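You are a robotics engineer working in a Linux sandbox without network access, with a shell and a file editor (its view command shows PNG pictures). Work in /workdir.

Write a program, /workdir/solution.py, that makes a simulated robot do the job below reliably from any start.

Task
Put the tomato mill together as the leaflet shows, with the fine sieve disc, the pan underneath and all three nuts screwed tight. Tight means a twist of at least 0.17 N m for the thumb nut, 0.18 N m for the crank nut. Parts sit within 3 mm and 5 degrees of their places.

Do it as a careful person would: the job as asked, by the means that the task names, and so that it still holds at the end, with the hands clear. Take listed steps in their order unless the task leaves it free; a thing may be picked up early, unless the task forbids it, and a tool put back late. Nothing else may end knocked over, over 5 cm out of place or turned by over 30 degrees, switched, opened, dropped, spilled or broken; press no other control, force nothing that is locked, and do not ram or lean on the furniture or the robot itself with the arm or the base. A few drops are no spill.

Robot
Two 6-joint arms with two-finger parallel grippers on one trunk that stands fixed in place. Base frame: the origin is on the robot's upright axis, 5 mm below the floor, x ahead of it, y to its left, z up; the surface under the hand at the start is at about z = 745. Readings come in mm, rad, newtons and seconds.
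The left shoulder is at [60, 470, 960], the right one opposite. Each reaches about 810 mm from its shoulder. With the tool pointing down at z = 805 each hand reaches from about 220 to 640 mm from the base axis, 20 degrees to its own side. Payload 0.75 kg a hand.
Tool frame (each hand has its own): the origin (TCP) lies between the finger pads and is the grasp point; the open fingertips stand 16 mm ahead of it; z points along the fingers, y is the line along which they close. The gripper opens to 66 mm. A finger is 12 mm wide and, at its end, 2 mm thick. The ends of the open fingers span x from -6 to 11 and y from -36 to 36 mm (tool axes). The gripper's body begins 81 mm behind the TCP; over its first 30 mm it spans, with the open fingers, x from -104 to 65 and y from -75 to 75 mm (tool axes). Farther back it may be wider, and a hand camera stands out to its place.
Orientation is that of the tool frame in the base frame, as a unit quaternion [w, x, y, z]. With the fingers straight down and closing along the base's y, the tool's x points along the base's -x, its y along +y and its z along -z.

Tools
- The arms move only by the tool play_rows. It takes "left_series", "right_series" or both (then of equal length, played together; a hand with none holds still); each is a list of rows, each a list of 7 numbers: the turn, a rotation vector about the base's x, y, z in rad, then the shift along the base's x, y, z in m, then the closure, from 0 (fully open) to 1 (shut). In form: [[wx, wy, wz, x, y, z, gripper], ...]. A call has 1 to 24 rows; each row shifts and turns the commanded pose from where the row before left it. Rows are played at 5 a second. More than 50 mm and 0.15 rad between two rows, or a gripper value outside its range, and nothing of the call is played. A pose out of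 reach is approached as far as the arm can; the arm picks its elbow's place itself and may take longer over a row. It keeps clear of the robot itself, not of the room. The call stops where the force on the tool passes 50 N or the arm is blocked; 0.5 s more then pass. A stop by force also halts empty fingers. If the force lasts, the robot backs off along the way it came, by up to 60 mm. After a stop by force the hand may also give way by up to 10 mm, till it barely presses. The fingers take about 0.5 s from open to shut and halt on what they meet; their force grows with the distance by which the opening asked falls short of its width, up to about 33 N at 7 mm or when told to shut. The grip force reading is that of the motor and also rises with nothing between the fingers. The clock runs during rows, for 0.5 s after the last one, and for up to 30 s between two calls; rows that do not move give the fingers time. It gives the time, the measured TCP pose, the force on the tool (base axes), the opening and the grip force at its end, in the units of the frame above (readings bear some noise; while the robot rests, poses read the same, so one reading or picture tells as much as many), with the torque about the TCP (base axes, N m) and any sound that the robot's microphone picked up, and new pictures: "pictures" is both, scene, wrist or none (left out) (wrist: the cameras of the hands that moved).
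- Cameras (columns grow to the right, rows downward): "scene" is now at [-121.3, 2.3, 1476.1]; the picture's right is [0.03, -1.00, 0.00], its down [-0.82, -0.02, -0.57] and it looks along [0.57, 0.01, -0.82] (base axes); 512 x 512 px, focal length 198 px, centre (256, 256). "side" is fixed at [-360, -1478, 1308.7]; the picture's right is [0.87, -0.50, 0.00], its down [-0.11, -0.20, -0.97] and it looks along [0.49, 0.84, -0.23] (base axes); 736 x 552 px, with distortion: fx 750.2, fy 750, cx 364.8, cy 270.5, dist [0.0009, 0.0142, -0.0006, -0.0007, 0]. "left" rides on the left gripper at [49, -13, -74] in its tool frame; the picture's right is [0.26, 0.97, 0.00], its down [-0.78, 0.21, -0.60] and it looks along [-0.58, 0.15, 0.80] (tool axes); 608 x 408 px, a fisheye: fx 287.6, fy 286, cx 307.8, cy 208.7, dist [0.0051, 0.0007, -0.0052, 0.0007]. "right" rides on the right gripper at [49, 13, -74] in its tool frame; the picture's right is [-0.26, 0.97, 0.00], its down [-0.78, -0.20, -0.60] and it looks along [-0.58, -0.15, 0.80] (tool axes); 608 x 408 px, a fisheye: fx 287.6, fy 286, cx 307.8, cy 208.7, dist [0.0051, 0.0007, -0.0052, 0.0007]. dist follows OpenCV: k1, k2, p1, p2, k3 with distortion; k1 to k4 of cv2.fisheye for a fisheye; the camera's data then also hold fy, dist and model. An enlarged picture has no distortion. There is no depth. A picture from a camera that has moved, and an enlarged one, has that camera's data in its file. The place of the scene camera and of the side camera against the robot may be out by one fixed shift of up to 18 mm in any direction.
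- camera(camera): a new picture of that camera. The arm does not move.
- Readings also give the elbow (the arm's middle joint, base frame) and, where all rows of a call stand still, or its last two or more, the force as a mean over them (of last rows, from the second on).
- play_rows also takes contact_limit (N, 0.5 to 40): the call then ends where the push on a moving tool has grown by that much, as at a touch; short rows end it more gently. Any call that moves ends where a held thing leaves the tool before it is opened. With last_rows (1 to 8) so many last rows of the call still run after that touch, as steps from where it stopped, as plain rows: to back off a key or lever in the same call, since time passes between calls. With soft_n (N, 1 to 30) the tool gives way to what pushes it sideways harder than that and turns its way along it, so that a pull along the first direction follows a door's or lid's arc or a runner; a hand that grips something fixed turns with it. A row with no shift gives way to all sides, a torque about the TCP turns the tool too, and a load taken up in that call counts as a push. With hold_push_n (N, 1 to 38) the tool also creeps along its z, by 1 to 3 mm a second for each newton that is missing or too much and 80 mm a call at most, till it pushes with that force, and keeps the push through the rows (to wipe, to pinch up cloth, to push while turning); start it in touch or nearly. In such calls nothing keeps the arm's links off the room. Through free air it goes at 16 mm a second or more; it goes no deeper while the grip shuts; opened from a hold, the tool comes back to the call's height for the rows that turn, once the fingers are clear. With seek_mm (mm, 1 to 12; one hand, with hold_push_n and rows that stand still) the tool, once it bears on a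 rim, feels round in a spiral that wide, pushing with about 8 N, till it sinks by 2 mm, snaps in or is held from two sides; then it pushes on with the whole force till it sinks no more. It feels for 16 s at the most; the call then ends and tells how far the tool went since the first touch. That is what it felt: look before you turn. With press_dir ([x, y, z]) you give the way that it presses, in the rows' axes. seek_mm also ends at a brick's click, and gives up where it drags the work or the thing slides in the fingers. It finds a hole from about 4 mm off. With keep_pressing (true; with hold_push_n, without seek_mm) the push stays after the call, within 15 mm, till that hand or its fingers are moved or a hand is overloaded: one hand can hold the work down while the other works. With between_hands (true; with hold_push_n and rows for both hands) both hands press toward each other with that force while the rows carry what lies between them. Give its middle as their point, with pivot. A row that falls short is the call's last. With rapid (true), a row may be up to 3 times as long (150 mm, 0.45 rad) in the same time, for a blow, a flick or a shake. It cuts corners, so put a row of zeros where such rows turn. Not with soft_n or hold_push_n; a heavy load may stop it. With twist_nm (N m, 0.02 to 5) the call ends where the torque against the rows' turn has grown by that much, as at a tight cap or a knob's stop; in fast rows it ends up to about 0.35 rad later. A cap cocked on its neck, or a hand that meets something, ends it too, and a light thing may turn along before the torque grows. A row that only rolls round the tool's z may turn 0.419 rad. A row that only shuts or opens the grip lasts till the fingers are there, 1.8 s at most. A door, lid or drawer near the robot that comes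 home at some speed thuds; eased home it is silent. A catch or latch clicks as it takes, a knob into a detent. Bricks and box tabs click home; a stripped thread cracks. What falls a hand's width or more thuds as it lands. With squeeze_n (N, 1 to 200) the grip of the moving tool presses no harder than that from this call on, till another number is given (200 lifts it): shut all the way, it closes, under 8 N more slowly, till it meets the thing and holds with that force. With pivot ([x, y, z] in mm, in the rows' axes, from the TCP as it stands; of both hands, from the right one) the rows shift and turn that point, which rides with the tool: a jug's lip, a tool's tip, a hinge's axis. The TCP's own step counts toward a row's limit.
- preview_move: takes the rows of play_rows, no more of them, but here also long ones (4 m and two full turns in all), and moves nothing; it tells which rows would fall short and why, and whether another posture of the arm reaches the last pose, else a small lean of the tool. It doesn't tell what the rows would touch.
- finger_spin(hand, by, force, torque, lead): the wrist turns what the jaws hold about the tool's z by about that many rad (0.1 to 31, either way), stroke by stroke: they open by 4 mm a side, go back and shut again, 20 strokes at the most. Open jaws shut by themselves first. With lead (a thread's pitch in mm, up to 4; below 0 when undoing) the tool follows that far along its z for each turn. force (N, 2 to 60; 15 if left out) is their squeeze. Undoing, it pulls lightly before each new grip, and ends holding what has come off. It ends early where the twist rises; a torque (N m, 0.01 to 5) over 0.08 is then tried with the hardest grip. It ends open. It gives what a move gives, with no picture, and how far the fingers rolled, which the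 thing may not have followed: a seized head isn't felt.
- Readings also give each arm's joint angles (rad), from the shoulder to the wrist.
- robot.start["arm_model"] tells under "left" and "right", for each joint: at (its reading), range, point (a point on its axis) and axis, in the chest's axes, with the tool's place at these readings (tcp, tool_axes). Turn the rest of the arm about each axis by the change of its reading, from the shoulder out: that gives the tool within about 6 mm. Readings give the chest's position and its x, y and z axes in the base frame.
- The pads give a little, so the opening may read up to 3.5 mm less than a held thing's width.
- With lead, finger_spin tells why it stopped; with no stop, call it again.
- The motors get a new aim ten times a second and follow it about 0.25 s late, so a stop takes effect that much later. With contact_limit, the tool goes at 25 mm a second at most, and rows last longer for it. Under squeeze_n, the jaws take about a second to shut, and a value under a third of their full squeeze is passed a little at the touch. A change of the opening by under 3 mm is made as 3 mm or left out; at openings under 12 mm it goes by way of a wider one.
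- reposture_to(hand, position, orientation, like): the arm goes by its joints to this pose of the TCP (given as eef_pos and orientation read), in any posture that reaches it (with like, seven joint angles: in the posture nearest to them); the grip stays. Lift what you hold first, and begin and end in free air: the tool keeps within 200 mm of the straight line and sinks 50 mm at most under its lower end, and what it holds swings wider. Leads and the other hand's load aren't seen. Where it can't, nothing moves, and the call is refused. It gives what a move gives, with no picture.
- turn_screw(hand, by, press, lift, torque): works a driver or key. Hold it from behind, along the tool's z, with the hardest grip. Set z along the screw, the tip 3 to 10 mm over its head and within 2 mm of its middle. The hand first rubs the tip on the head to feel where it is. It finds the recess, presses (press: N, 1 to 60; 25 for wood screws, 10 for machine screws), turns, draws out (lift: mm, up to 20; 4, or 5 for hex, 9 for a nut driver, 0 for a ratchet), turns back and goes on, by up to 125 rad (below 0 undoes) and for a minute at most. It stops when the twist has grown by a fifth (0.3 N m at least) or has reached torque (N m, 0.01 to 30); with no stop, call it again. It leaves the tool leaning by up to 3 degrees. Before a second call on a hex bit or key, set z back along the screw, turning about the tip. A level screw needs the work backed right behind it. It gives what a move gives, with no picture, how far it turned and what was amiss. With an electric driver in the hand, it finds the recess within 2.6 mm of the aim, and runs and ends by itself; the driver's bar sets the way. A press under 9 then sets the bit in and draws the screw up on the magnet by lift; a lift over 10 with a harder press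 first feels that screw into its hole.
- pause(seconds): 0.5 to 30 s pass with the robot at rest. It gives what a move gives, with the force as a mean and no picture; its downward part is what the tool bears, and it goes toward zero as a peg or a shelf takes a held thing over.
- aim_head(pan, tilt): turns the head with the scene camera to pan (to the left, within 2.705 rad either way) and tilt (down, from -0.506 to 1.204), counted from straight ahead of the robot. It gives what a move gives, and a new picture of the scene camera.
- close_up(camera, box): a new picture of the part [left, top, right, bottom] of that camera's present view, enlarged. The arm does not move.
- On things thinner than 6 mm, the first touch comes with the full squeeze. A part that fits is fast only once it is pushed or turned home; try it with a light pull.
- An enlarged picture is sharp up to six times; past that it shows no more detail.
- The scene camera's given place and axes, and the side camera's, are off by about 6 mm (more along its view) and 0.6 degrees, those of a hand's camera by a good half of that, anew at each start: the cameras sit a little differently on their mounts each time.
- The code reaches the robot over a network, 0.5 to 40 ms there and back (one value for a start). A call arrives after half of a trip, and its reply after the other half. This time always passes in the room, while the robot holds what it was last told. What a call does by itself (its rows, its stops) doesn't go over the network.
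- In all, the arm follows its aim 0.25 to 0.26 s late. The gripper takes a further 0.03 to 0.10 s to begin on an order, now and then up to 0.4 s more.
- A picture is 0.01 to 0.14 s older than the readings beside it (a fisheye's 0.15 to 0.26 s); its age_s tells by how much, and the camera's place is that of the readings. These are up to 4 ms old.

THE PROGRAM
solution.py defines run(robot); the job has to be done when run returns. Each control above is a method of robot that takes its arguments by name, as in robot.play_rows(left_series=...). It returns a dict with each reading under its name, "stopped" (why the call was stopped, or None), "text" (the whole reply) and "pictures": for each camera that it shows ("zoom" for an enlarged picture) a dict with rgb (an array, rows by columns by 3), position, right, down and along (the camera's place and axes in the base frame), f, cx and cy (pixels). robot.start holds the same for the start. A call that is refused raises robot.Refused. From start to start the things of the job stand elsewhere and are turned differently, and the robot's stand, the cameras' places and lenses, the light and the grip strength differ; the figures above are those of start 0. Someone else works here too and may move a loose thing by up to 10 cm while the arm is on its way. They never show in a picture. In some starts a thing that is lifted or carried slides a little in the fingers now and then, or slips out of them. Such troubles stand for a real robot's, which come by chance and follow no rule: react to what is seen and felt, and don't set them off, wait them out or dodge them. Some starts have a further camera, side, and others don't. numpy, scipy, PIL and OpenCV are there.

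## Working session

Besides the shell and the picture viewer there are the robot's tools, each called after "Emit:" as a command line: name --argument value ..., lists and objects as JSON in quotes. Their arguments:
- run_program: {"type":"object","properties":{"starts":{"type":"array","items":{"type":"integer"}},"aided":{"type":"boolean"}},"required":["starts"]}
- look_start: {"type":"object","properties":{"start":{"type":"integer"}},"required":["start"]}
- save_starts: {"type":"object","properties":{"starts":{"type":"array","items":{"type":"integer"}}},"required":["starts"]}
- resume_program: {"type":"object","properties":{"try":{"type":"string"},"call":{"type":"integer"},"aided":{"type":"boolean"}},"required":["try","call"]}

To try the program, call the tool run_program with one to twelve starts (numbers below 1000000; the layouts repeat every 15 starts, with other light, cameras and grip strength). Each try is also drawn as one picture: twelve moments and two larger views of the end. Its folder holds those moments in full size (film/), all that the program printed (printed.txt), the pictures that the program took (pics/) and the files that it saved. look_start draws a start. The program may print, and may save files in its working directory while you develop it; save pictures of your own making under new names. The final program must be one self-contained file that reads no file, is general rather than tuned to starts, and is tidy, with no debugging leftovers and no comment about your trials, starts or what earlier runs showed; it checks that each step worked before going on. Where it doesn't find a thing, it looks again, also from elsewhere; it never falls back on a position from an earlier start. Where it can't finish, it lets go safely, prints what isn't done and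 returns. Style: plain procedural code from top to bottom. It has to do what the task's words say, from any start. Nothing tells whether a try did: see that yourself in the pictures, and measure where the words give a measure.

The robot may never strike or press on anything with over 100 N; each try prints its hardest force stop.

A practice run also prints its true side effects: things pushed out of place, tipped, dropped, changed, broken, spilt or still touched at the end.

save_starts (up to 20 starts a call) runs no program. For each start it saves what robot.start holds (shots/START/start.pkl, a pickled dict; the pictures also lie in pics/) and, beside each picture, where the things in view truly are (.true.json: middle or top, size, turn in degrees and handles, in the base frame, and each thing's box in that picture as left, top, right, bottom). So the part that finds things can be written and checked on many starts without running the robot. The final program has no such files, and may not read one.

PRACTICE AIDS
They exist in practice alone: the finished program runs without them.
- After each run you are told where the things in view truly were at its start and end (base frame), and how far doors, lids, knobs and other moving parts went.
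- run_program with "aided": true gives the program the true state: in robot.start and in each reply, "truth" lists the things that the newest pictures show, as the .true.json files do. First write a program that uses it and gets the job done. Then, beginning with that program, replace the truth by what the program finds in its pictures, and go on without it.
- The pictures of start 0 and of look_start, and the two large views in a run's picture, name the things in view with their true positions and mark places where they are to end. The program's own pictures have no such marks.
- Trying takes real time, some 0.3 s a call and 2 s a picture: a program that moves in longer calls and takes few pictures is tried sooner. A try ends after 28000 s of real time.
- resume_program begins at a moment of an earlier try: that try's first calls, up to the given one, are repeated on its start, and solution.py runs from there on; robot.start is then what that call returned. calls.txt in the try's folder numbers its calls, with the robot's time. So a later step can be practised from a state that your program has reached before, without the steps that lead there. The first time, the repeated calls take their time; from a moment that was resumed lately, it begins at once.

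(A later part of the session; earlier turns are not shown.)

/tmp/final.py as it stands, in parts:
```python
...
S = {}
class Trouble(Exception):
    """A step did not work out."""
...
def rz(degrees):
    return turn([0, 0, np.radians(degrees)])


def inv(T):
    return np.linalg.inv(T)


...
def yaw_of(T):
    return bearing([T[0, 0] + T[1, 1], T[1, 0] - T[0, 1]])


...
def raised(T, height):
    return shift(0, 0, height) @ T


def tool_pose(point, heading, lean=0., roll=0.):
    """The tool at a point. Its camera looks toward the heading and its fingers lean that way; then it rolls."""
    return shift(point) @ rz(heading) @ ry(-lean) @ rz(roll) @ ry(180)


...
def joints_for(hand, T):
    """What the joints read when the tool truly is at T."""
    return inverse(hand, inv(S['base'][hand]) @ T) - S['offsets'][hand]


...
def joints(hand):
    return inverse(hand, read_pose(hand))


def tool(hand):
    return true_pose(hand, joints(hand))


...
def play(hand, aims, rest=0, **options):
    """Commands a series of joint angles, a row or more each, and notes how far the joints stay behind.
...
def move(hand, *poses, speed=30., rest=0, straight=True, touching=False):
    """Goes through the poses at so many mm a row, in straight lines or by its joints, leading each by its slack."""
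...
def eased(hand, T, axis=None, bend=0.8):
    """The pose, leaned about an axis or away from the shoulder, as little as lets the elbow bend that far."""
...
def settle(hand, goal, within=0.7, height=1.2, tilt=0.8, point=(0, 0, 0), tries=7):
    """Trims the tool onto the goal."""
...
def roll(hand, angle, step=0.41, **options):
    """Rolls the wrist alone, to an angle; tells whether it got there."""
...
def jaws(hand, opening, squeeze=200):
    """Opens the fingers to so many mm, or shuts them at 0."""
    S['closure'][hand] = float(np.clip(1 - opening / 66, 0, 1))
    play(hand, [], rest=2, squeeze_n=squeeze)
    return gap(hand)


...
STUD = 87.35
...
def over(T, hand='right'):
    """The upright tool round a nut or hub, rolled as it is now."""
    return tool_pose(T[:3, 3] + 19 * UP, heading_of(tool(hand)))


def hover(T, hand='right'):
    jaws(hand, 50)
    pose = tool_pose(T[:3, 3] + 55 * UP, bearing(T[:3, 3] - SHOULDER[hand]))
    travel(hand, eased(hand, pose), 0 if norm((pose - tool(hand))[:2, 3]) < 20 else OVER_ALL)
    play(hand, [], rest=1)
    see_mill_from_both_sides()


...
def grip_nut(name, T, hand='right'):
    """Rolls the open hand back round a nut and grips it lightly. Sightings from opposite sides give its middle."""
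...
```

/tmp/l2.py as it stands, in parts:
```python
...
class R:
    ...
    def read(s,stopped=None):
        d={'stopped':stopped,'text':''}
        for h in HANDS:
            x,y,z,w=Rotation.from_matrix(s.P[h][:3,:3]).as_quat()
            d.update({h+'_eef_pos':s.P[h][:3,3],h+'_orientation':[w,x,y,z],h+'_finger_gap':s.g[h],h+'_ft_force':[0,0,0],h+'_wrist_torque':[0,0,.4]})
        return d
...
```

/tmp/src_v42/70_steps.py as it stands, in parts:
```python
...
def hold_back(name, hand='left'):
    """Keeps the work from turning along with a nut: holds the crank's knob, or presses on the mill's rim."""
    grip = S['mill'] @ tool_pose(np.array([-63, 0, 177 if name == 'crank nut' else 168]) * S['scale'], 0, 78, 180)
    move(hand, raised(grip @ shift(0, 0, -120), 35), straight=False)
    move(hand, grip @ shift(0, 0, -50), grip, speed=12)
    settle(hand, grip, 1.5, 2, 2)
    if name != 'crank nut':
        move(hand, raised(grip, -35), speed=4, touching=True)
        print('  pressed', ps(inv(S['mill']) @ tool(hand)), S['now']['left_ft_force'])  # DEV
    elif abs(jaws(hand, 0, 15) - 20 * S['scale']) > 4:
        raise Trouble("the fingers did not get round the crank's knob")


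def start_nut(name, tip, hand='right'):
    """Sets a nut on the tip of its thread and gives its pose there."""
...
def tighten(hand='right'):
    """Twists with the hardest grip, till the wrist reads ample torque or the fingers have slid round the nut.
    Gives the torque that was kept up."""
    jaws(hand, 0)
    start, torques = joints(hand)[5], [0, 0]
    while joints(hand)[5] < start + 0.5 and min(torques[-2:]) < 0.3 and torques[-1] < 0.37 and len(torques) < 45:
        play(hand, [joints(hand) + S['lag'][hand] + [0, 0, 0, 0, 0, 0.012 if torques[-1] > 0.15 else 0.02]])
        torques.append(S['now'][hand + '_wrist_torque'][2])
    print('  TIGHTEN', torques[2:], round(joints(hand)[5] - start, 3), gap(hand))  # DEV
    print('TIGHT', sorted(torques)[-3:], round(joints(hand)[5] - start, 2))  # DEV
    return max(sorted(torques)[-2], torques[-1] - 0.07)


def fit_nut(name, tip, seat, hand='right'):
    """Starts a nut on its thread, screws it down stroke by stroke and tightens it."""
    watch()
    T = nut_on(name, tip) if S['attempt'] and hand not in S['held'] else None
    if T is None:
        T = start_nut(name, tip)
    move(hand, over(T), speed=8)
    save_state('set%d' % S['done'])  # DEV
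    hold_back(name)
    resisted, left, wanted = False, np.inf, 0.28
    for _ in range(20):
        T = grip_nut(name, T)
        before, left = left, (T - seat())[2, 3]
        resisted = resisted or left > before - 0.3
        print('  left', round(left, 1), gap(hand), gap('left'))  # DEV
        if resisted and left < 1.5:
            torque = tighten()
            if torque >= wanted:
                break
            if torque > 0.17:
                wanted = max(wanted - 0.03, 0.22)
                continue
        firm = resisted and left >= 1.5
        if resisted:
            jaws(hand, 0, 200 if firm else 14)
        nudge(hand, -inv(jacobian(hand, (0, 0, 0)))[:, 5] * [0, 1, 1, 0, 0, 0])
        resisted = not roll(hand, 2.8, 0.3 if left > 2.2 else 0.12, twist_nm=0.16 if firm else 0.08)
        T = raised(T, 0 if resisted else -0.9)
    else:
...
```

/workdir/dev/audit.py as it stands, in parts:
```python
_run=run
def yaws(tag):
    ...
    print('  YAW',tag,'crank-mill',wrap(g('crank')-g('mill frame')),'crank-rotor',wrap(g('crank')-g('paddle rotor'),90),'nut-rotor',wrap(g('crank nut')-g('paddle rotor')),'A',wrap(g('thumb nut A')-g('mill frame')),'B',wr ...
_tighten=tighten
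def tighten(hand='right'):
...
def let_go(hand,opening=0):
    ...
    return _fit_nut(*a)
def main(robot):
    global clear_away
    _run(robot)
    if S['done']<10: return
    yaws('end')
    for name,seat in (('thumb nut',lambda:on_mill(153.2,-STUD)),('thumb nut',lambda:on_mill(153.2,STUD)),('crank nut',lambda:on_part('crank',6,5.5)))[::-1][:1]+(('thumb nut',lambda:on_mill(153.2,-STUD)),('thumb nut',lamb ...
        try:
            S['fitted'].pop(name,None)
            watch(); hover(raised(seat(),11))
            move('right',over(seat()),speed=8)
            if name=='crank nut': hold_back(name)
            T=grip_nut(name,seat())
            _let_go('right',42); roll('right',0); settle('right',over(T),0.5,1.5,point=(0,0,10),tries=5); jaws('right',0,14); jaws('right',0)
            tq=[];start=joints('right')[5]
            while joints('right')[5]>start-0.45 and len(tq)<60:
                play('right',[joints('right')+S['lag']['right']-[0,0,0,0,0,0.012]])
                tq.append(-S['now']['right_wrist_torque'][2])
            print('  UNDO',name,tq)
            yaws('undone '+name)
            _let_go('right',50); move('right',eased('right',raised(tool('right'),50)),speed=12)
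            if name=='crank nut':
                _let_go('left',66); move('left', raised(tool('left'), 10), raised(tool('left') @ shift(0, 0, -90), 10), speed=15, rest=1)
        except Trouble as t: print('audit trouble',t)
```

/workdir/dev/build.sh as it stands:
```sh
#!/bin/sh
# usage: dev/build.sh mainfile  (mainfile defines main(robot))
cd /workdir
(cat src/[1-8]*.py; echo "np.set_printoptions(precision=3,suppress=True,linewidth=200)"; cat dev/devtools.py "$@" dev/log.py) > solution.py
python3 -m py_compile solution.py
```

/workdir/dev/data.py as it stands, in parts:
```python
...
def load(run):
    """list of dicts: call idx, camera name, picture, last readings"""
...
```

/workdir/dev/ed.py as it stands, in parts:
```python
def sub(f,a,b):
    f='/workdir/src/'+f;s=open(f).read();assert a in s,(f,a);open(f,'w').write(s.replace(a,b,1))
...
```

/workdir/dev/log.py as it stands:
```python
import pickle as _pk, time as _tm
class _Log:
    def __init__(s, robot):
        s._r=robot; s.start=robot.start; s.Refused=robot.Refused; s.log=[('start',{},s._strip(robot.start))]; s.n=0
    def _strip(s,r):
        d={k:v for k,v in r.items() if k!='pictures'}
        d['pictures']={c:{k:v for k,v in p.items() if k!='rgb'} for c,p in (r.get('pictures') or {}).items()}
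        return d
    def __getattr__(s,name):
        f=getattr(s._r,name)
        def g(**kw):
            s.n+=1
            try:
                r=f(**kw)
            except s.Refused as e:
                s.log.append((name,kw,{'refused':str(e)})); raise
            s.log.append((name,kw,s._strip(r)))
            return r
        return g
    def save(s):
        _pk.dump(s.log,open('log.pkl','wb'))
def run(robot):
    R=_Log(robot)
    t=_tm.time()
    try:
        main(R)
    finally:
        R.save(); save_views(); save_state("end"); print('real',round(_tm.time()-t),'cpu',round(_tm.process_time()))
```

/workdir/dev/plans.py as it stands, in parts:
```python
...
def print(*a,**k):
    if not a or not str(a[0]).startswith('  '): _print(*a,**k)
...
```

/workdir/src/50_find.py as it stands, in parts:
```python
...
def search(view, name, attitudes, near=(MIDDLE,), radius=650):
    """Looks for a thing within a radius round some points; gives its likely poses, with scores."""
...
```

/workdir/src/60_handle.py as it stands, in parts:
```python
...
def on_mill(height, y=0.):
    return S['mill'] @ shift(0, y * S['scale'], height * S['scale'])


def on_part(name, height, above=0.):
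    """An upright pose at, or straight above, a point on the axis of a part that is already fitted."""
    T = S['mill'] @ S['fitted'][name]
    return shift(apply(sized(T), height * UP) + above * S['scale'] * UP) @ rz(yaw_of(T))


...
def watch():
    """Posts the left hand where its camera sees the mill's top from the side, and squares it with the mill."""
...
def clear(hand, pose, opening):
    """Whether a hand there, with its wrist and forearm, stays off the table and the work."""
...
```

```bash
cd /workdir && cp /tmp/final_v42.py solution.py; for s in 54 55 59 62; do echo == $s; grep -h "YAW\|UNDO" runs/044_start$s/out.txt | sed 's/, 0\./ /g' | cut -c1-230; done
```

```text
== 54
1221   YAW tight crank-mill -5.0 crank-rotor 2.0 nut-rotor 165.0 A 136.0 B 119.0 tq 0.32 tilts {'paddle rotor': 1, 'coil spring': 1, 'crank': 1, 'crank nut': 1}
1225   YAW let go crank-mill -4.0 crank-rotor 3.0 nut-rotor 165.0 A 136.0 B 119.0 tq 0.02 tilts {'paddle rotor': 1, 'coil spring': 1, 'crank': 1, 'crank nut': 1}
1227   YAW light grip crank-mill -4.0 crank-rotor 3.0 nut-rotor 165.0 A 136.0 B 119.0 tq 0.0 tilts {'paddle rotor': 1, 'coil spring': 1, 'crank': 1, 'crank nut': 1}
1229   YAW back 0 crank-mill -3.0 crank-rotor 3.0 nut-rotor 165.0 A 136.0 B 119.0 tq -0.2 tilts {'paddle rotor': 1, 'coil spring': 1, 'crank': 1, 'crank nut': 1}
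1231   YAW back 1 crank-mill -3.0 crank-rotor 2.0 nut-rotor 164.0 A 136.0 B 119.0 tq -0.21 tilts {'paddle rotor': 1, 'coil spring': 1, 'crank': 1, 'crank nut': 1}
1233   YAW back 2 crank-mill -3.0 crank-rotor 2.0 nut-rotor 165.0 A 136.0 B 119.0 tq -0.17 tilts {'paddle rotor': 1, 'coil spring': 1, 'crank': 1, 'crank nut': 1}
1237   YAW released right crank-mill -3.0 crank-rotor 2.0 nut-rotor 165.0 A 136.0 B 119.0 tq -0.02 tilts {'paddle rotor': 1, 'coil spring': 1, 'crank': 1, 'crank nut': 1}
1242   YAW released left crank-mill -3.0 crank-rotor 2.0 nut-rotor 165.0 A 136.0 B 119.0 tq 0.01 tilts {}
1258   YAW end crank-mill -3.0 crank-rotor 2.0 nut-rotor 165.0 A 136.0 B 119.0 tq 0.03 tilts {}
1334   UNDO crank nut [0.1 08 12 07 08 08 1 1 1 11 12 08 21 25 23 21 21 15 18 16 2 12 15 12 15 11 11 12 11 09 06 04 05 05 01 07 08 07]
1335   YAW undone crank nut crank-mill -1.0 crank-rotor -1.0 nut-rotor -173.0 A 137.0 B 119.0 tq -0.07 tilts {}
1418   UNDO thumb nut [0.09 2 22 21 18 2 22 21 19 16 19 16 11 12 11 11 12 13 12 1 09 04 1 05 09 01 01 05 02 01 04 03 05 04, -0.01 02 02 06 03]
1419   YAW undone thumb nut crank-mill -1.0 crank-rotor -1.0 nut-rotor -173.0 A 163.0 B 119.0 tq -0.03 tilts {}
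1496   UNDO thumb nut [0.04 16 24 24 21 22 25 22 22 21 16 17 15 17 16 14 1 08 12 1 09 13 09 11 09 04 06 09 1 02 04 03 08 05 03 04 04 02 01]
1497   YAW undone thumb nut crank-mill -1.0 crank-rotor 0.0 nut-rotor -172.0 A 163.0 B 146.0 tq -0.01 tilts {}
== 55
1288   YAW tight crank-mill -2.0 crank-rotor 3.0 nut-rotor 37.0 A 5.0 B 2.0 tq 0.29 tilts {'paddle rotor': 2, 'coil spring': 2, 'crank': 2, 'crank nut': 2}
1292   YAW let go crank-mill -2.0 crank-rotor 3.0 nut-rotor 37.0 A 5.0 B 2.0 tq 0.05 tilts {'paddle rotor': 2, 'coil spring': 2, 'crank': 2, 'crank nut': 2}
1294   YAW light grip crank-mill -2.0 crank-rotor 3.0 nut-rotor 37.0 A 5.0 B 2.0 tq -0.01 tilts {'paddle rotor': 2, 'coil spring': 2, 'crank': 2, 'crank nut': 2}
1296   YAW back 0 crank-mill -1.0 crank-rotor 3.0 nut-rotor 36.0 A 5.0 B 2.0 tq -0.14 tilts {'paddle rotor': 2, 'coil spring': 2, 'crank': 2, 'crank nut': 2}
1298   YAW back 1 crank-mill -1.0 crank-rotor 3.0 nut-rotor 37.0 A 5.0 B 2.0 tq -0.21 tilts {'paddle rotor': 2, 'coil spring': 2, 'crank': 2, 'crank nut': 2}
1300   YAW back 2 crank-mill -1.0 crank-rotor 2.0 nut-rotor 36.0 A 5.0 B 2.0 tq -0.25 tilts {'paddle rotor': 2, 'coil spring': 2, 'crank': 2, 'crank nut': 2}
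1304   YAW released right crank-mill -1.0 crank-rotor 2.0 nut-rotor 36.0 A 5.0 B 2.0 tq -0.02 tilts {'paddle rotor': 2, 'coil spring': 2, 'crank': 2, 'crank nut': 2}
1309   YAW released left crank-mill -1.0 crank-rotor 2.0 nut-rotor 36.0 A 5.0 B 2.0 tq 0.01 tilts {'paddle rotor': 1, 'coil spring': 1, 'crank': 1, 'crank nut': 1}
1325   YAW end crank-mill -1.0 crank-rotor 2.0 nut-rotor 36.0 A 5.0 B 2.0 tq 0.02 tilts {'paddle rotor': 1, 'coil spring': 1, 'crank': 1, 'crank nut': 1}
1404   UNDO crank nut [0.04 05 06 06 11 06 03 02 08 12 16 19 15 17 17 14 13 16 1 08 11 07 07 04 07 06 02 02 07 02 04 04 05 01 06 04 04 04]
1405   YAW undone crank nut crank-mill -2.0 crank-rotor 1.0 nut-rotor 61.0 A 5.0 B 2.0 tq -0.04 tilts {'paddle rotor': 1, 'coil spring': 1, 'crank': 1, 'crank nut': 1}
1485   UNDO thumb nut [0.1 21 21 24 22 2 2 16 25 21 17 2 15 18 12 13 09 14 09 06 11 09 08 06 06 11 13 08 06 02 08 05 08 1 06 08 08 09]
1486   YAW undone thumb nut crank-mill -2.0 crank-rotor 2.0 nut-rotor 62.0 A 30.0 B 2.0 tq -0.09 tilts {'paddle rotor': 1, 'coil spring': 1, 'crank': 1, 'crank nut': 1}
1559   UNDO thumb nut [0.13 21 2 24 24 25 2 19 19 22 18 18 14 15 11 13 15 08 14 02 06 12 14 14 18 14 16 2 24 21 18 18 23 15 14 14 18 11 16]
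1560   YAW undone thumb nut crank-mill -2.0 crank-rotor 1.0 nut-rotor 62.0 A 31.0 B 11.0 tq -0.16 tilts {'crank': 1}
== 59
1328   YAW tight crank-mill -5.0 crank-rotor 3.0 nut-rotor 118.0 A 91.0 B 33.0 tq 0.31 tilts {}
1332   YAW let go crank-mill -5.0 crank-rotor 2.0 nut-rotor 118.0 A 91.0 B 33.0 tq -0.03 tilts {}
1334   YAW light grip crank-mill -5.0 crank-rotor 2.0 nut-rotor 118.0 A 91.0 B 33.0 tq 0.0 tilts {}
1336   YAW back 0 crank-mill -3.0 crank-rotor 3.0 nut-rotor 118.0 A 91.0 B 33.0 tq -0.1 tilts {'paddle rotor': 1, 'coil spring': 1, 'crank': 1, 'crank nut': 1}
1338   YAW back 1 crank-mill -3.0 crank-rotor 3.0 nut-rotor 118.0 A 91.0 B 33.0 tq -0.17 tilts {'paddle rotor': 1, 'coil spring': 1, 'crank': 1, 'crank nut': 1}
1340   YAW back 2 crank-mill -3.0 crank-rotor 3.0 nut-rotor 118.0 A 91.0 B 33.0 tq -0.18 tilts {'paddle rotor': 1, 'coil spring': 1, 'crank': 1, 'crank nut': 1}
1344   YAW released right crank-mill -3.0 crank-rotor 3.0 nut-rotor 118.0 A 91.0 B 33.0 tq -0.06 tilts {'paddle rotor': 1, 'coil spring': 1, 'crank': 1, 'crank nut': 1}
1349   YAW released left crank-mill -3.0 crank-rotor 3.0 nut-rotor 118.0 A 91.0 B 33.0 tq 0.03 tilts {}
1365   YAW end crank-mill -3.0 crank-rotor 3.0 nut-rotor 118.0 A 91.0 B 33.0 tq 0.04 tilts {}
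1441   UNDO crank nut [0.04, -0.01 14 03 11 03 11 07 2 13 24 22 21 22 21 17 16 18 13 13 13 03 13 03 09, -0.02 09, -0.0, -0.01 1, -0.0, -0.03 05, -0.01 08 01 09, -0.02]
1442   YAW undone crank nut crank-mill 0.0 crank-rotor -3.0 nut-rotor 137.0 A 91.0 B 33.0 tq 0.02 tilts {}
1526   UNDO thumb nut [0.08 15 22 22 24 23 24 19 2 15 19 16 14 14 1 18 15 08 08 09 1 03 11 09 05 13 11 1 05 09 08 06 08 06, -0.01 08 08 07]
1527   YAW undone thumb nut crank-mill 0.0 crank-rotor -3.0 nut-rotor 138.0 A 115.0 B 33.0 tq -0.07 tilts {}
1603   UNDO thumb nut [0.06 09 16 13 13 12 15 14 1 1 08 06 1 12 09 12 13 15 19 16 16 2 19 21 18 19 18 18 13 19 16 13 06 12 13 08 05 08]
1604   YAW undone thumb nut crank-mill 0.0 crank-rotor -3.0 nut-rotor 138.0 A 115.0 B 46.0 tq -0.08 tilts {}
== 62
1228   YAW tight crank-mill 1.0 crank-rotor 6.0 nut-rotor 100.0 A 59.0 B 55.0 tq 0.3 tilts {}
1232   YAW let go crank-mill 1.0 crank-rotor 5.0 nut-rotor 99.0 A 59.0 B 55.0 tq -0.01 tilts {}
1234   YAW light grip crank-mill 1.0 crank-rotor 5.0 nut-rotor 99.0 A 59.0 B 55.0 tq 0.01 tilts {}
1236   YAW back 0 crank-mill 1.0 crank-rotor 5.0 nut-rotor 99.0 A 59.0 B 55.0 tq -0.12 tilts {}
1238   YAW back 1 crank-mill 1.0 crank-rotor 5.0 nut-rotor 100.0 A 59.0 B 55.0 tq -0.08 tilts {}
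1240   YAW back 2 crank-mill 1.0 crank-rotor 5.0 nut-rotor 100.0 A 59.0 B 55.0 tq -0.13 tilts {}
1244   YAW released right crank-mill 1.0 crank-rotor 5.0 nut-rotor 100.0 A 59.0 B 55.0 tq -0.03 tilts {}
1249   YAW released left crank-mill 1.0 crank-rotor 5.0 nut-rotor 100.0 A 59.0 B 55.0 tq -0.01 tilts {}
1265   YAW end crank-mill 1.0 crank-rotor 5.0 nut-rotor 100.0 A 59.0 B 55.0 tq 0.0 tilts {}
1344   UNDO crank nut [0.1 03 07 06 03 01 08 08 09 09 16 16 12 18 17 15 23 2 2 1 21 19 15 1 19 11 05 1 06 09 06 02 02 02 01 07 05 07 02]
1345   YAW undone crank nut crank-mill 5.0 crank-rotor 2.0 nut-rotor 118.0 A 59.0 B 55.0 tq -0.02 tilts {'paddle rotor': 1, 'coil spring': 1, 'crank': 1, 'crank nut': 1}
1424   UNDO thumb nut [0.07 2 3 28 27 28 22 25 24 22 21 17 21 18 21 15 16 19 13 12 11 09 1 12 09 08 1 11 09 11 12 08 09 07 1 1 02 07 04]
1425   YAW undone thumb nut crank-mill 4.0 crank-rotor 0.0 nut-rotor 118.0 A 86.0 B 55.0 tq -0.04 tilts {}
1493   UNDO thumb nut [0.07 18 14 15 13 12 12 06 1 06 06 12 03 05 07 08 09 06 13 08 16 17 19 21 18 18 22 2 16 16 18 12 08 07 05 16 08 08 05]
1494   YAW undone thumb nut crank-mill 4.0 crank-rotor 0.0 nut-rotor 118.0 A 86.0 B 68.0 tq -0.05 tilts {}
```

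```bash
cd /workdir; python3 - <<'E'
import glob,re,ast,numpy as np,pickle
rows=[]
for run in sorted(glob.glob('runs/04[124]_start*')):
    seq=[]
    for l in open(run+'/out.txt'):
        if 'TIGHTEN' in l:
            t=ast.literal_eval(l[l.index('['):l.index(']')+1]); a=float(l.split(']')[1].split()[0]); seq.append((t,a))
        if 'FITTED' in l and 'nut' in l and seq:
            best=max(max(np.convolve(t,np.ones(4)/4,'valid')) if len(t)>=4 else np.mean(t[-2:]) for t,a in seq)
            rows.append((best,run[5:],'crank' if 'crank' in l else 'thumb',len(seq),seq[-1][1],seq[-1][0])); seq=[]
rows.sort()
print(len(rows),np.percentile([r[0] for r in rows],[0,5,25,50,75,100]).round(3))
for r in rows[:14]: print('%.3f'%r[0],*r[1:5],' '.join('%d'%round(x*100) for x in r[5]))
print('slid to the end:')
for r in rows:
    if r[4]>0.49: print('%.3f'%r[0],*r[1:5],' '.join('%d'%round(x*100) for x in r[5]))
# free-roll friction
fr={}
for run in sorted(glob.glob('runs/042_start*')):
    L=pickle.load(open(run+'/log.pkl','rb'));a=[];b=[]
    for (n0,k0,r0),(n,kw,r) in zip(L,L[1:]):
        if 'right_series' in kw and 'right_joint angles' in r0 and 'right_joint angles' in r:
            d=np.array(r['right_joint angles'])-r0['right_joint angles']
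            if abs(d[6])>2 and abs(d[:6]).max()<0.05 and not r['stopped']: (a if d[6]>0 else b).append(r['right_wrist_torque'][2])
    print(run,'fwd',len(a),np.median(a).round(3),np.std(a).round(3),'back',len(b),np.mean(b).round(3),np.std(b).round(3))
E
```

```text
77 [0.248 0.272 0.285 0.295 0.303 0.33 ]
0.247 042_start57 crank 1 0.03 13 24 30 32
0.260 042_start48 thumb 1 0.012 18 23 30 33
0.268 044_start62 thumb 1 0.509 16 14 15 17 21 14 22 16 16 21 26 18 17 14 21 10 10 9 9 4 2 15 12 14 11 14 27 19 20 27 23 27 22 29 29
0.270 041_start38 thumb 1 0.15 13 12 14 19 19 15 22 26 23 25 30 30
0.273 042_start46 crank 2 0.019 18 26 31 34
0.273 042_start51 thumb 1 0.023 22 26 30 31
0.273 042_start58 crank 1 0.156 14 18 16 20 19 25 22 25 26 26 19 24 24 31 30
0.273 044_start55 crank 1 0.51 5 6 8 5 3 4 7 8 12 9 13 13 16 15 14 18 18 20 22 24 16 21 27 23 24 21 19 31 25 27 24 31 25 24 29
0.275 041_start33 thumb 1 0.506 15 26 25 23 20 22 25 20 22 24 21 20 19 19 15 15 13 15 14 11 21 20 18 24 19 17 25 28 26 28 28 25 27 26 27 29 26 23 25 28
0.275 042_start49 thumb 1 0.514 8 6 5 10 0 13 17 15 13 18 17 14 18 19 17 21 23 23 26 21 24 27 24 25 27 25 30 28 25 22 29 26 28 27 27 26 24 23
0.278 041_start33 thumb 1 0.178 10 9 16 17 18 19 23 25 22 23 25 21 29 30 31
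0.278 041_start43 thumb 1 0.019 20 28 30 33
0.282 041_start36 thumb 1 0.039 22 22 24 31 36
0.282 041_start39 crank 1 0.027 18 27 33 35
slid to the end:
0.268 044_start62 thumb 1 0.509 16 14 15 17 21 14 22 16 16 21 26 18 17 14 21 10 10 9 9 4 2 15 12 14 11 14 27 19 20 27 23 27 22 29 29
0.273 044_start55 crank 1 0.51 5 6 8 5 3 4 7 8 12 9 13 13 16 15 14 18 18 20 22 24 16 21 27 23 24 21 19 31 25 27 24 31 25 24 29
0.275 041_start33 thumb 1 0.506 15 26 25 23 20 22 25 20 22 24 21 20 19 19 15 15 13 15 14 11 21 20 18 24 19 17 25 28 26 28 28 25 27 26 27 29 26 23 25 28
0.275 042_start49 thumb 1 0.514 8 6 5 10 0 13 17 15 13 18 17 14 18 19 17 21 23 23 26 21 24 27 24 25 27 25 30 28 25 22 29 26 28 27 27 26 24 23
0.290 041_start32 thumb 1 0.506 16 16 11 14 19 17 18 17 18 20 16 15 19 16 16 16 15 6 11 16 12 20 20 14 17 24 25 26 23 26 21 28 28 30 25 28 27 26 35
0.290 042_start47 thumb 1 0.505 18 12 14 18 18 14 20 25 27 30 27 30 29 29 18 23 19 25 28 29 24 24 12 23 22 21 15 15 10 8 14 15 6 20 25 21
0.295 042_start49 crank 1 0.505 12 13 13 10 13 13 15 18 17 15 20 15 20 19 18 24 21 22 19 21 22 27 28 26 26 28 27 27 29 25 28 27 30 29 32 27 29 28
0.300 042_start49 thumb 1 0.504 14 23 15 14 18 18 8 11 5 10 -1 7 7 14 14 15 20 21 18 19 17 18 23 24 22 24 21 24 24 28 28 18 28 30 29 33
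0.305 044_start59 thumb 2 0.493 7 24 22 28 23 26 33 23 21 17 23 17 21 21 22 11 7 3 4 5 6 17 13 19 16 26 23 17 26 22 19 28 23 26 32 26 32 32
runs/042_start42 fwd 23 0.05 0.044 back 15 0.018 0.03
runs/042_start44 fwd 24 0.04 0.039 back 17 -0.002 0.03
runs/042_start45 fwd 0 nan nan back 0 nan nan
runs/042_start46 fwd 28 0.03 0.041 back 21 0.0 0.023
runs/042_start47 fwd 32 0.04 0.034 back 21 0.017 0.029
runs/042_start48 fwd 24 0.03 0.028 back 18 0.009 0.024
runs/042_start49 fwd 26 0.035 0.033 back 18 0.003 0.019
runs/042_start50 fwd 27 0.05 0.038 back 21 -0.011 0.025
runs/042_start51 fwd 30 0.04 0.028 back 24 -0.023 0.02
runs/042_start52 fwd 26 0.04 0.034 back 21 0.006 0.026
runs/042_start57 fwd 23 0.06 0.043 back 16 -0.019 0.086
runs/042_start58 fwd 27 0.03 0.027 back 24 -0.001 0.028
numpy/_core/fromnumeric.py:3860: RuntimeWarning: Mean of empty slice.
  return _methods._mean(a, axis=axis, dtype=dtype,
numpy/_core/_methods.py:144: RuntimeWarning: invalid value encountered in scalar divide
  ret = ret.dtype.type(ret / rcount)
numpy/_core/_methods.py:222: RuntimeWarning: Degrees of freedom <= 0 for slice
  ret = _var(a, axis=axis, dtype=dtype, out=out, ddof=ddof,
numpy/_core/_methods.py:180: RuntimeWarning: invalid value encountered in divide
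  arrmean = um.true_divide(arrmean, div, out=arrmean,
numpy/_core/_methods.py:214: RuntimeWarning: invalid value encountered in scalar divide
  ret = ret.dtype.type(ret / rcount)
```

```bash
cd /workdir && python3 - <<'E'
import glob,pickle,collections,re
snd=collections.Counter();peaks=[]
for run in sorted(glob.glob('runs/0[234][0-9]_start*')):
    try: L=pickle.load(open(run+'/log.pkl','rb'))
    except Exception: continue
    for i,(n,kw,r) in enumerate(L):
        t=r.get('text','')
        for l in t.split('\n'):
            if re.search('sound|crack|heard|thud|click',l): snd[re.sub(r'[-\d.]+','#',l)[:90]]+=1
        if 'right_wrist_torque' in r and 20<r['right_finger_gap']<25.5 and r['right_gripper_force']>25 and r['right_eef_pos'][2]>895 and r['right_eef_pos'][0]<420: peaks.append((r['right_wrist_torque'][2],run[5:],i,round(r['right_eef_pos'][2])))
print(snd.most_common(10)); print(sorted(peaks)[-25:])
E
```

```text
[('heard: thud', 38)]
[(0.35, '042_start42', 1336, 940), (0.35, '042_start57', 593, 924), (0.35, '042_start57', 594, 924), (0.36, '022_start3', 548, 910), (0.36, '022_start3', 550, 910), (0.36, '026_start10', 620, 916), (0.36, '026_start10', 743, 917), (0.36, '026_start9', 820, 913), (0.36, '028_start10', 1244, 933), (0.36, '031_start13', 625, 925), (0.36, '031_start13', 1284, 941), (0.36, '031_start4', 892, 913), (0.36, '041_start41', 697, 917), (0.36, '041_start43', 667, 925), (0.36, '042_start44', 925, 906), (0.36, '042_start57', 787, 922), (0.37, '022_start3', 552, 910), (0.37, '031_start2', 649, 908), (0.37, '037_start25', 658, 913), (0.37, '041_start37', 931, 913), (0.37, '042_start51', 666, 909), (0.38, '022_start5', 548, 922), (0.4, '037_start20', 884, 925), (0.41, '037_start27', 742, 924), (0.44, '021_start0', 21, 914)]
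```

```bash
cd /workdir && python3 - <<'E'
exec(open('dev/ed.py').read())
sub('70_steps.py','''    """Keeps the work from turning along with a nut: holds the crank's knob, or presses on the mill's rim."""
''','''    """Keeps the work from turning along with a nut: presses on the mill's rim, or holds the crank's knob.
    The knob is swung on and back a little, which leaves the rotor's square in the middle of its play."""
''')
sub('70_steps.py','''        raise Trouble("the fingers did not get round the crank's knob")
''','''        raise Trouble("the fingers did not get round the crank's knob")
    else:
        move(hand, *[S['mill'] @ rz(angle) @ inv(S['mill']) @ grip for angle in (8, 2)], speed=3)
''')
sub('70_steps.py','''    Gives the torque that was kept up."""
    jaws(hand, 0)
    start, torques = joints(hand)[5], [0, 0]
    while joints(hand)[5] < start + 0.5 and min(torques[-2:]) < 0.3 and torques[-1] < 0.37 and len(torques) < 45:
''','''    Gives the torque that was kept up over three readings."""
    jaws(hand, 0)
    start, torques, kept = joints(hand)[5], [0, 0], 0
    while kept < 0.32 and joints(hand)[5] < start + 0.5 and len(torques) < 45:
''')
sub('70_steps.py','''        torques.append(S['now'][hand + '_wrist_torque'][2])
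''','''        torques.append(S['now'][hand + '_wrist_torque'][2])
        kept = max(kept, np.mean(torques[-3:]), torques[-1] - 0.08)
''')
sub('70_steps.py','''    print('TIGHT', sorted(torques)[-3:], round(joints(hand)[5] - start, 2))  # DEV
    return max(sorted(torques)[-2], torques[-1] - 0.07)
''','''    return kept
''')
sub('70_steps.py','False, np.inf, 0.28','False, np.inf, 0.3')
sub('70_steps.py','''            if torque >= wanted:
                break
''','''            if torque >= wanted:
                print('The %s is tight: the wrist reads %.2f N m.' % (name, torque))
                break
''')
sub('70_steps.py','max(wanted - 0.03, 0.22)','max(wanted - 0.02, 0.22)')
E
diff -r src /tmp/src_v42 | grep -c '^[<>]'
python3 - <<'E'
import pickle,glob,numpy as np
exec(open('/workdir/dev/off.py').read().split('def views')[0]) if 0 else None
import os
os.chdir('/workdir')
src=''.join(open(f).read() for f in sorted(glob.glob('src/[1-8]*.py')))
exec(src)
np.set_printoptions(precision=2,suppress=True,linewidth=200)
for f in sorted(glob.glob('runs/04[24]_start*/state_9.pkl')):
    S.clear();S.update(pickle.load(open(f,'rb')))
    grip = S['mill'] @ tool_pose(np.array([-63, 0, 177]) * S['scale'], 0, 78, 180)
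    print(f[5:16],round(yaw_of(S['mill'])),*[joints_for('left',S['mill'] @ rz(a) @ inv(S['mill']) @ grip) for a in (0,8)])
E
```

```text
20
042_start42 -108 [-0.73  0.52  1.85 -1.72  1.14 -0.8 ] [-0.77  0.45  1.99 -1.91  1.04 -0.69]
042_start44 -96 [-0.81  0.5   2.01 -2.03  1.03 -0.59] [-0.88  0.45  2.11 -2.28  0.96 -0.46]
042_start46 -86 [-0.88  0.41  2.11 -2.24  0.88 -0.52] [-0.97  0.38  2.18 -2.53  0.83 -0.35]
042_start47 -99 [-0.79  0.51  1.99 -1.99  1.02 -0.55] [-0.85  0.45  2.1  -2.23  0.94 -0.42]
042_start48 -100 [-0.76  0.52  1.96 -1.93  1.05 -0.67] [-0.82  0.46  2.07 -2.16  0.97 -0.55]
042_start49 -102 [-0.78  0.53  1.9  -1.85  1.08 -0.75] [-0.84  0.48  2.03 -2.07  0.99 -0.62]
042_start50 -98 [-0.74  0.44  2.05 -2.03  1.03 -0.58] [-0.81  0.39  2.17 -2.27  0.95 -0.45]
042_start51 -105 [-0.76  0.54  1.9  -1.79  1.09 -0.7 ] [-0.81  0.47  2.03 -2.    1.   -0.58]
042_start52 -96 [-0.78  0.49  2.01 -2.01  0.99 -0.62] [-0.85  0.44  2.11 -2.26  0.92 -0.48]
042_start57 -99 [-0.79  0.47  1.96 -1.93  1.01 -0.71] [-0.85  0.41  2.07 -2.16  0.92 -0.58]
042_start58 -101 [-0.73  0.47  1.96 -1.93  1.05 -0.67] [-0.79  0.41  2.08 -2.15  0.96 -0.54]
044_start54 -94 [-0.84  0.45  2.07 -2.1   0.97 -0.5 ] [-0.92  0.4   2.17 -2.37  0.91 -0.36]
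044_start55 -101 [-0.77  0.5   1.95 -1.86  1.04 -0.69] [-0.83  0.45  2.07 -2.09  0.96 -0.57]
044_start59 -106 [-0.74  0.57  1.86 -1.77  1.14 -0.73] [-0.78  0.5   2.   -1.97  1.05 -0.61]
044_start62 -96 [-0.82  0.47  2.05 -2.11  0.98 -0.5 ] [-0.9   0.43  2.15 -2.37  0.92 -0.36]
```

```bash
cd /workdir && python3 - <<'E'
s=open('dev/audit.py').read()
a=s.index('_tighten=tighten'); b=s.index('def main')
s=s[:a]+'''def overdo(name):
    tq=[];start=joints('right')[5];heard=''
    while joints('right')[5]<start+0.45 and len(tq)<30:
        play('right',[joints('right')+S['lag']['right']+[0,0,0,0,0,0.02]])
        tq.append(S['now']['right_wrist_torque'][2]); heard+=''.join(l for l in S['now']['text'].split('\\n') if 'heard' in l)
    print('  OVER',name,tq,heard)
_hold_back=hold_back
def hold_back(name):
    if name=='crank nut': yaws('before hold')
    _hold_back(name)
    if name=='crank nut': yaws('held')
def main(robot):
    _run(robot)
    if S['done']<10: return
    yaws('end')
    for name,seat in (('thumb nut',lambda:on_mill(153.2,-STUD)),('crank nut',lambda:on_part('crank',6,5.5))):
        try:
            S['fitted'].pop(name,None)
            watch(); hover(raised(seat(),11))
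            move('right',over(seat()),speed=8)
            if name=='crank nut': _hold_back(name)
            T=grip_nut(name,seat())
            let_go('right',42); roll('right',0); settle('right',over(T),0.5,1.5,point=(0,0,10),tries=5); jaws('right',0,14); jaws('right',0)
            tq=[];start=joints('right')[5]
            while joints('right')[5]>start-0.12 and len(tq)<30:
                play('right',[joints('right')+S['lag']['right']-[0,0,0,0,0,0.008]])
                tq.append(-S['now']['right_wrist_torque'][2])
            print('  UNDO',name,tq)
            yaws('undone '+name)
            overdo(name)
            yaws('overdone '+name)
            let_go('right',50); move('right',eased('right',raised(tool('right'),50)),speed=12)
        except Trouble as t: print('audit trouble',t)
'''
open('dev/audit.py','w').write(s)
E
sh dev/build.sh dev/audit.py && cp -r src /tmp/src_v45
```

```text
(no output)
```

Emit:
run_program --starts '[33,46,47,49,55,57,62]' --aided true

```text
start 33: the program ran to its end; ended at 1642 s after 1434 calls; force stops 0; side effects: mill crank is still touched; picture: runs/045_start33/film.png
truly, at the start (base frame, mm): mill frame middle [519.0, 34.0, 818.0], turned -90.0 degrees; catch pan middle [561.0, 381.0, 766.0], turned -90.0 degrees; fine sieve disc middle [475.0, 242.0, 753.0], turned -90.0 degrees; paddle rotor middle [567.0, -179.0, 799.0], turned -89.0 degrees; coil spring middle [593.0, -313.0, 761.0], turned -89.0 degrees; cross bar middle [467.0, -233.0, 758.0], turned -89.0 degrees; crank middle [544.0, -276.0, 763.0], turned -89.0 degrees; thumb nut middle [404.0, -162.0, 751.0], turned -89.0 degrees; thumb nut middle [405.0, -229.0, 751.0], turned -89.0 degrees; crank nut middle [406.0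, -301.0, 752.0], turned -89.0 degrees; crank board middle [501.0, -233.0, 748.0], turned -89.0 degrees; checked towel middle [509.0, -568.0, 757.0], its own corners [[481.0, -560.0, 736.0], [603.0, -513.0, 736.0], [613.0, -602.0, 736.0], [366.0, -668.0, 736.0]], 23% lying open
truly, at the end (base frame, mm): mill frame middle [283.0, -59.0, 818.0], turned 176.0 degrees; catch pan middle [286.0, -22.0, 765.0], turned 177.0 degrees; fine sieve disc middle [283.0, -59.0, 819.0], turned -136.0 degrees; paddle rotor middle [283.0, -58.0, 866.0], turned 167.0 degrees; coil spring middle [283.0, -58.0, 865.0], turned 174.0 degrees; cross bar middle [283.0, -59.0, 886.0], turned 176.0 degrees; crank middle [285.0, -30.0, 914.0], turned 175.0 degrees; thumb nut middle [195.0, -54.0, 897.0], turned 17.0 degrees; thumb nut middle [371.0, -65.0, 897.0], turned 6.0 degrees; crank nut middle [283.0, -59.0, 914.0], turned 30.0 degrees; crank board middle [502.0, -233.0, 748.0], turned -89.0 degrees; pan board middle [546.0, 311.0, 739.0], turned -90.0 degrees; coarse sieve disc middle [618.0, 241.0, 755.0], turned -90.0 degrees
Trying again, as the right arm stopped: stopped in row 10 (right hand): the held thing left the tool; the commanded pose is now the measured one.
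The thumb nut is tight: the wrist reads 0.36 N m.
The thumb nut is tight: the wrist reads 0.32 N m.
The crank nut is tight: the wrist reads 0.33 N m.
real 2695 cpu 146

start 46: the program ran to its end; ended at 1690 s after 1394 calls; force stops 0; side effects: mill crank is still touched; picture: runs/045_start46/film.png
truly, at the start (base frame, mm): mill frame middle [609.0, 85.0, 830.0], turned -84.0 degrees; catch pan middle [565.0, 436.0, 778.0], turned -86.0 degrees; fine sieve disc middle [487.0, 281.0, 765.0], turned -86.0 degrees; paddle rotor middle [621.0, -135.0, 811.0], turned -95.0 degrees; coil spring middle [633.0, -271.0, 773.0], turned -95.0 degrees; cross bar middle [516.0, -178.0, 770.0], turned -95.0 degrees; crank middle [588.0, -228.0, 775.0], turned -95.0 degrees; thumb nut middle [461.0, -101.0, 763.0], turned -95.0 degrees; thumb nut middle [455.0, -168.0, 763.0], turned -95.0 degrees; crank nut middle [448.0, -240.0, 764.0], turned -95.0 degrees; crank board middle [550.0, -182.0, 760.0], turned -95.0 degrees
truly, at the end (base frame, mm): mill frame middle [283.0, -57.0, 830.0], turned 161.0 degrees; catch pan middle [294.0, -21.0, 777.0], turned 162.0 degrees; fine sieve disc middle [282.0, -58.0, 832.0], turned -128.0 degrees; paddle rotor middle [282.0, -56.0, 878.0], turned 62.0 degrees; coil spring middle [283.0, -56.0, 877.0], turned 108.0 degrees; cross bar middle [283.0, -56.0, 898.0], turned 162.0 degrees; crank middle [295.0, -28.0, 925.0], turned 156.0 degrees; thumb nut middle [199.0, -29.0, 909.0], turned 135.0 degrees; thumb nut middle [367.0, -85.0, 909.0], turned 151.0 degrees; crank nut middle [283.0, -54.0, 927.0], turned 171.0 degrees; crank board middle [550.0, -182.0, 760.0], turned -95.0 degrees
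The thumb nut is tight: the wrist reads 0.32 N m.
The thumb nut is tight: the wrist reads 0.33 N m.
The crank nut is tight: the wrist reads 0.33 N m.
real 2737 cpu 119

start 47: the program ran to its end; ended at 1872 s after 1506 calls; force stops 0; side effects: mill crank is still touched; picture: runs/045_start47/film.png
truly, at the start (base frame, mm): mill frame middle [585.0, 72.0, 816.0], turned -92.0 degrees; catch pan middle [546.0, 431.0, 766.0], turned -86.0 degrees; fine sieve disc middle [469.0, 276.0, 753.0], turned -86.0 degrees; paddle rotor middle [627.0, -131.0, 798.0], turned -81.0 degrees; coil spring middle [672.0, -258.0, 760.0], turned -81.0 degrees; cross bar middle [538.0, -198.0, 757.0], turned -81.0 degrees; crank middle [619.0, -228.0, 763.0], turned -81.0 degrees; thumb nut middle [466.0, -138.0, 750.0], turned -81.0 degrees; thumb nut middle [476.0, -204.0, 750.0], turned -81.0 degrees; crank nut middle [488.0, -274.0, 752.0], turned -81.0 degrees; checked towel middle [558.0, -524.0, 756.0], its own corners [[529.0, -518.0, 735.0], [648.0, -462.0, 735.0], [664.0, -551.0, 735.0], [421.0, -633.0, 735.0]], 23% lying open; pan board middle [535.0, 355.0, 739.0], turned -86.0 degrees; coarse sieve disc middle [613.0, 285.0, 755.0], turned -86.0 degrees
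truly, at the end (base frame, mm): mill frame middle [282.0, -50.0, 816.0], turned 176.0 degrees; catch pan middle [285.0, -13.0, 765.0], turned 175.0 degrees; fine sieve disc middle [283.0, -51.0, 818.0], turned -135.0 degrees; paddle rotor middle [283.0, -49.0, 864.0], turned 171.0 degrees; coil spring middle [283.0, -49.0, 863.0], turned -163.0 degrees; cross bar middle [283.0, -50.0, 884.0], turned 176.0 degrees; crank middle [285.0, -20.0, 911.0], turned 174.0 degrees; thumb nut middle [196.0, -43.0, 894.0], turned -131.0 degrees; thumb nut middle [369.0, -56.0, 894.0], turned -134.0 degrees; crank nut middle [282.0, -48.0, 912.0], turned -95.0 degrees; crank board middle [571.0, -193.0, 747.0], turned -81.0 degrees
Trying again, as the pan does not sit in its place.
Trying again, as the pan does not sit in its place.
The thumb nut is tight: the wrist reads 0.33 N m.
The thumb nut is tight: the wrist reads 0.33 N m.
The crank nut is tight: the wrist reads 0.33 N m.
real 2910 cpu 174

start 49: the program ran to its end; ended at 1833 s after 1560 calls; force stops 0; side effects: mill crank is still touched; picture: runs/045_start49/film.png
truly, at the start (base frame, mm): mill frame middle [618.0, 81.0, 823.0], turned -104.0 degrees; catch pan middle [629.0, 422.0, 772.0], turned -96.0 degrees; fine sieve disc middle [538.0, 290.0, 759.0], turned -96.0 degrees; paddle rotor middle [613.0, -138.0, 804.0], turned -91.0 degrees; coil spring middle [634.0, -271.0, 766.0], turned -91.0 degrees; cross bar middle [512.0, -189.0, 763.0], turned -91.0 degrees; crank middle [587.0, -233.0, 769.0], turned -91.0 degrees; thumb nut middle [452.0, -117.0, 756.0], turned -91.0 degrees; thumb nut middle [451.0, -183.0, 756.0], turned -91.0 degrees; crank nut middle [449.0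, -254.0, 758.0], turned -91.0 degrees; crank board middle [545.0, -189.0, 753.0], turned -91.0 degrees
truly, at the end (base frame, mm): mill frame middle [283.0, -63.0, 823.0], turned 168.0 degrees; catch pan middle [291.0, -28.0, 771.0], turned 168.0 degrees; fine sieve disc middle [282.0, -63.0, 824.0], turned -137.0 degrees; paddle rotor middle [282.0, -62.0, 870.0], turned 168.0 degrees; coil spring middle [283.0, -62.0, 869.0], turned -166.0 degrees; cross bar middle [283.0, -63.0, 890.0], turned 168.0 degrees; crank middle [288.0, -33.0, 917.0], turned 171.0 degrees; thumb nut middle [368.0, -81.0, 900.0], turned -165.0 degrees; thumb nut middle [197.0, -44.0, 900.0], turned 165.0 degrees; crank nut middle [284.0, -62.0, 918.0], turned 107.0 degrees; crank board middle [545.0, -189.0, 753.0], turned -91.0 degrees
Trying again, as the right arm stopped: stopped in row 5 (right hand): the held thing left the tool; the commanded pose is now the measured one.
The thumb nut is tight: the wrist reads 0.34 N m.
The thumb nut is tight: the wrist reads 0.29 N m.
The crank nut is tight: the wrist reads 0.30 N m.
real 2941 cpu 139

start 55: the program ran to its end; ended at 1666 s after 1368 calls; force stops 0; side effects: mill crank is still touched; picture: runs/045_start55/film.png
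truly, at the start (base frame, mm): mill frame middle [547.0, 6.0, 824.0], turned -88.0 degrees; catch pan middle [589.0, 349.0, 772.0], turned -92.0 degrees; fine sieve disc middle [504.0, 203.0, 759.0], turned -92.0 degrees; paddle rotor middle [639.0, -221.0, 805.0], turned -93.0 degrees; coil spring middle [657.0, -356.0, 767.0], turned -93.0 degrees; cross bar middle [537.0, -269.0, 763.0], turned -93.0 degrees; crank middle [611.0, -315.0, 769.0], turned -93.0 degrees; thumb nut middle [478.0, -194.0, 757.0], turned -93.0 degrees; thumb nut middle [475.0, -261.0, 757.0], turned -93.0 degrees; crank nut middle [471.0, -332.0, 758.0], turned -93.0 degrees; crank board middle [570.0, -270.0, 754.0], turned -93.0 degrees; checked towel middle [510.0, -602.0, 763.0], its own corners [[482.0, -594.0, 741.0], [606.0, -550.0, 741.0], [613.0, -640.0, 741.0], [364.0, -698.0, 742.0]], 23% lying open; coarse sieve disc middle [638.0, 199.0, 761.0], turned -92.0 degrees; pan board middle [572.0, 275.0, 745.0], turned -92.0 degrees
truly, at the end (base frame, mm): mill frame middle [298.0, -53.0, 824.0], turned 170.0 degrees; catch pan middle [306.0, -16.0, 771.0], turned 169.0 degrees; fine sieve disc middle [298.0, -52.0, 825.0], turned -127.0 degrees; paddle rotor middle [298.0, -51.0, 871.0], turned 163.0 degrees; coil spring middle [297.0, -52.0, 870.0], turned 163.0 degrees; cross bar middle [298.0, -52.0, 891.0], turned 170.0 degrees; crank middle [304.0, -23.0, 919.0], turned 168.0 degrees; thumb nut middle [212.0, -37.0, 902.0], turned 175.0 degrees; thumb nut middle [385.0, -68.0, 902.0], turned 156.0 degrees; crank nut middle [298.0, -51.0, 920.0], turned -156.0 degrees; pan board middle [572.0, 275.0, 745.0], turned -92.0 degrees; coarse sieve disc middle [638.0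, 199.0, 761.0], turned -92.0 degrees; crank board middle [570.0, -270.0, 754.0], turned -93.0 degrees
The thumb nut is tight: the wrist reads 0.32 N m.
The thumb nut is tight: the wrist reads 0.34 N m.
The crank nut is tight: the wrist reads 0.32 N m.
real 2664 cpu 135

start 57: the program ran to its end; ended at 1768 s after 1389 calls; force stops 0; side effects: mill crank is still touched; picture: runs/045_start57/film.png
truly, at the start (base frame, mm): mill frame middle [637.0, 63.0, 833.0], turned -92.0 degrees; catch pan middle [625.0, 417.0, 780.0], turned -94.0 degrees; fine sieve disc middle [526.0, 277.0, 767.0], turned -94.0 degrees; paddle rotor middle [614.0, -142.0, 814.0], turned -92.0 degrees; coil spring middle [634.0, -280.0, 775.0], turned -92.0 degrees; cross bar middle [509.0, -192.0, 771.0], turned -92.0 degrees; crank middle [586.0, -239.0, 777.0], turned -92.0 degrees; thumb nut middle [448.0, -116.0, 764.0], turned -92.0 degrees; thumb nut middle [446.0, -185.0, 764.0], turned -92.0 degrees; crank nut middle [443.0, -258.0, 766.0], turned -92.0 degrees; crank board middle [544.0, -193.0, 762.0], turned -92.0 degrees; pan board middle [604.0, 345.0, 753.0], turned -94.0 degrees
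truly, at the end (base frame, mm): mill frame middle [281.0, -48.0, 833.0], turned 176.0 degrees; catch pan middle [285.0, -10.0, 779.0], turned 176.0 degrees; fine sieve disc middle [282.0, -49.0, 835.0], turned -140.0 degrees; paddle rotor middle [282.0, -48.0, 882.0], turned 172.0 degrees; coil spring middle [282.0, -48.0, 881.0], turned -166.0 degrees; cross bar middle [282.0, -48.0, 903.0], turned 176.0 degrees; crank middle [284.0, -17.0, 931.0], turned 174.0 degrees; thumb nut middle [372.0, -55.0, 914.0], turned -67.0 degrees; thumb nut middle [191.0, -42.0, 914.0], turned -38.0 degrees; crank nut middle [282.0, -47.0, 932.0], turned -36.0 degrees; crank board middle [543.0, -193.0, 762.0], turned -92.0 degrees
Trying again, as the left arm stopped: stopped in row 4 (left hand): the held thing left the tool; the commanded pose is now the measured one.
Trying again, as the pan does not sit in its place.
The thumb nut is tight: the wrist reads 0.35 N m.
The thumb nut is tight: the wrist reads 0.32 N m.
The crank nut is tight: the wrist reads 0.33 N m.
real 2721 cpu 210

start 62: the program ran to its end; ended at 1694 s after 1398 calls; force stops 0; side effects: mill crank is still touched; picture: runs/045_start62/film.png
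truly, at the start (base frame, mm): mill frame middle [585.0, 72.0, 816.0], turned -92.0 degrees; catch pan middle [546.0, 432.0, 766.0], turned -86.0 degrees; fine sieve disc middle [469.0, 276.0, 753.0], turned -86.0 degrees; paddle rotor middle [627.0, -131.0, 798.0], turned -81.0 degrees; coil spring middle [672.0, -258.0, 760.0], turned -81.0 degrees; cross bar middle [538.0, -198.0, 757.0], turned -81.0 degrees; crank middle [619.0, -228.0, 763.0], turned -81.0 degrees; thumb nut middle [466.0, -138.0, 750.0], turned -81.0 degrees; thumb nut middle [476.0, -204.0, 750.0], turned -81.0 degrees; crank nut middle [488.0, -274.0, 752.0], turned -81.0 degrees; crank board middle [571.0, -193.0, 747.0], turned -81.0 degrees; pan board middle [535.0, 356.0, 739.0], turned -86.0 degrees; coarse sieve disc middle [613.0, 285.0, 755.0], turned -86.0 degrees
truly, at the end (base frame, mm): mill frame middle [280.0, -54.0, 816.0], turned 174.0 degrees; catch pan middle [282.0, -16.0, 765.0], turned 174.0 degrees; fine sieve disc middle [279.0, -53.0, 818.0], turned -135.0 degrees; paddle rotor middle [279.0, -53.0, 864.0], turned 169.0 degrees; coil spring middle [280.0, -53.0, 862.0], turned -176.0 degrees; cross bar middle [280.0, -54.0, 884.0], turned 174.0 degrees; crank middle [282.0, -25.0, 911.0], turned 174.0 degrees; thumb nut middle [193.0, -45.0, 894.0], turned -130.0 degrees; thumb nut middle [366.0, -63.0, 894.0], turned -133.0 degrees; crank nut middle [279.0, -53.0, 912.0], turned -90.0 degrees; crank board middle [570.0, -194.0, 747.0], turned -81.0 degrees
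The thumb nut is tight: the wrist reads 0.33 N m.
The thumb nut is tight: the wrist reads 0.33 N m.
The crank nut is tight: the wrist reads 0.33 N m.
real 2706 cpu 115
```

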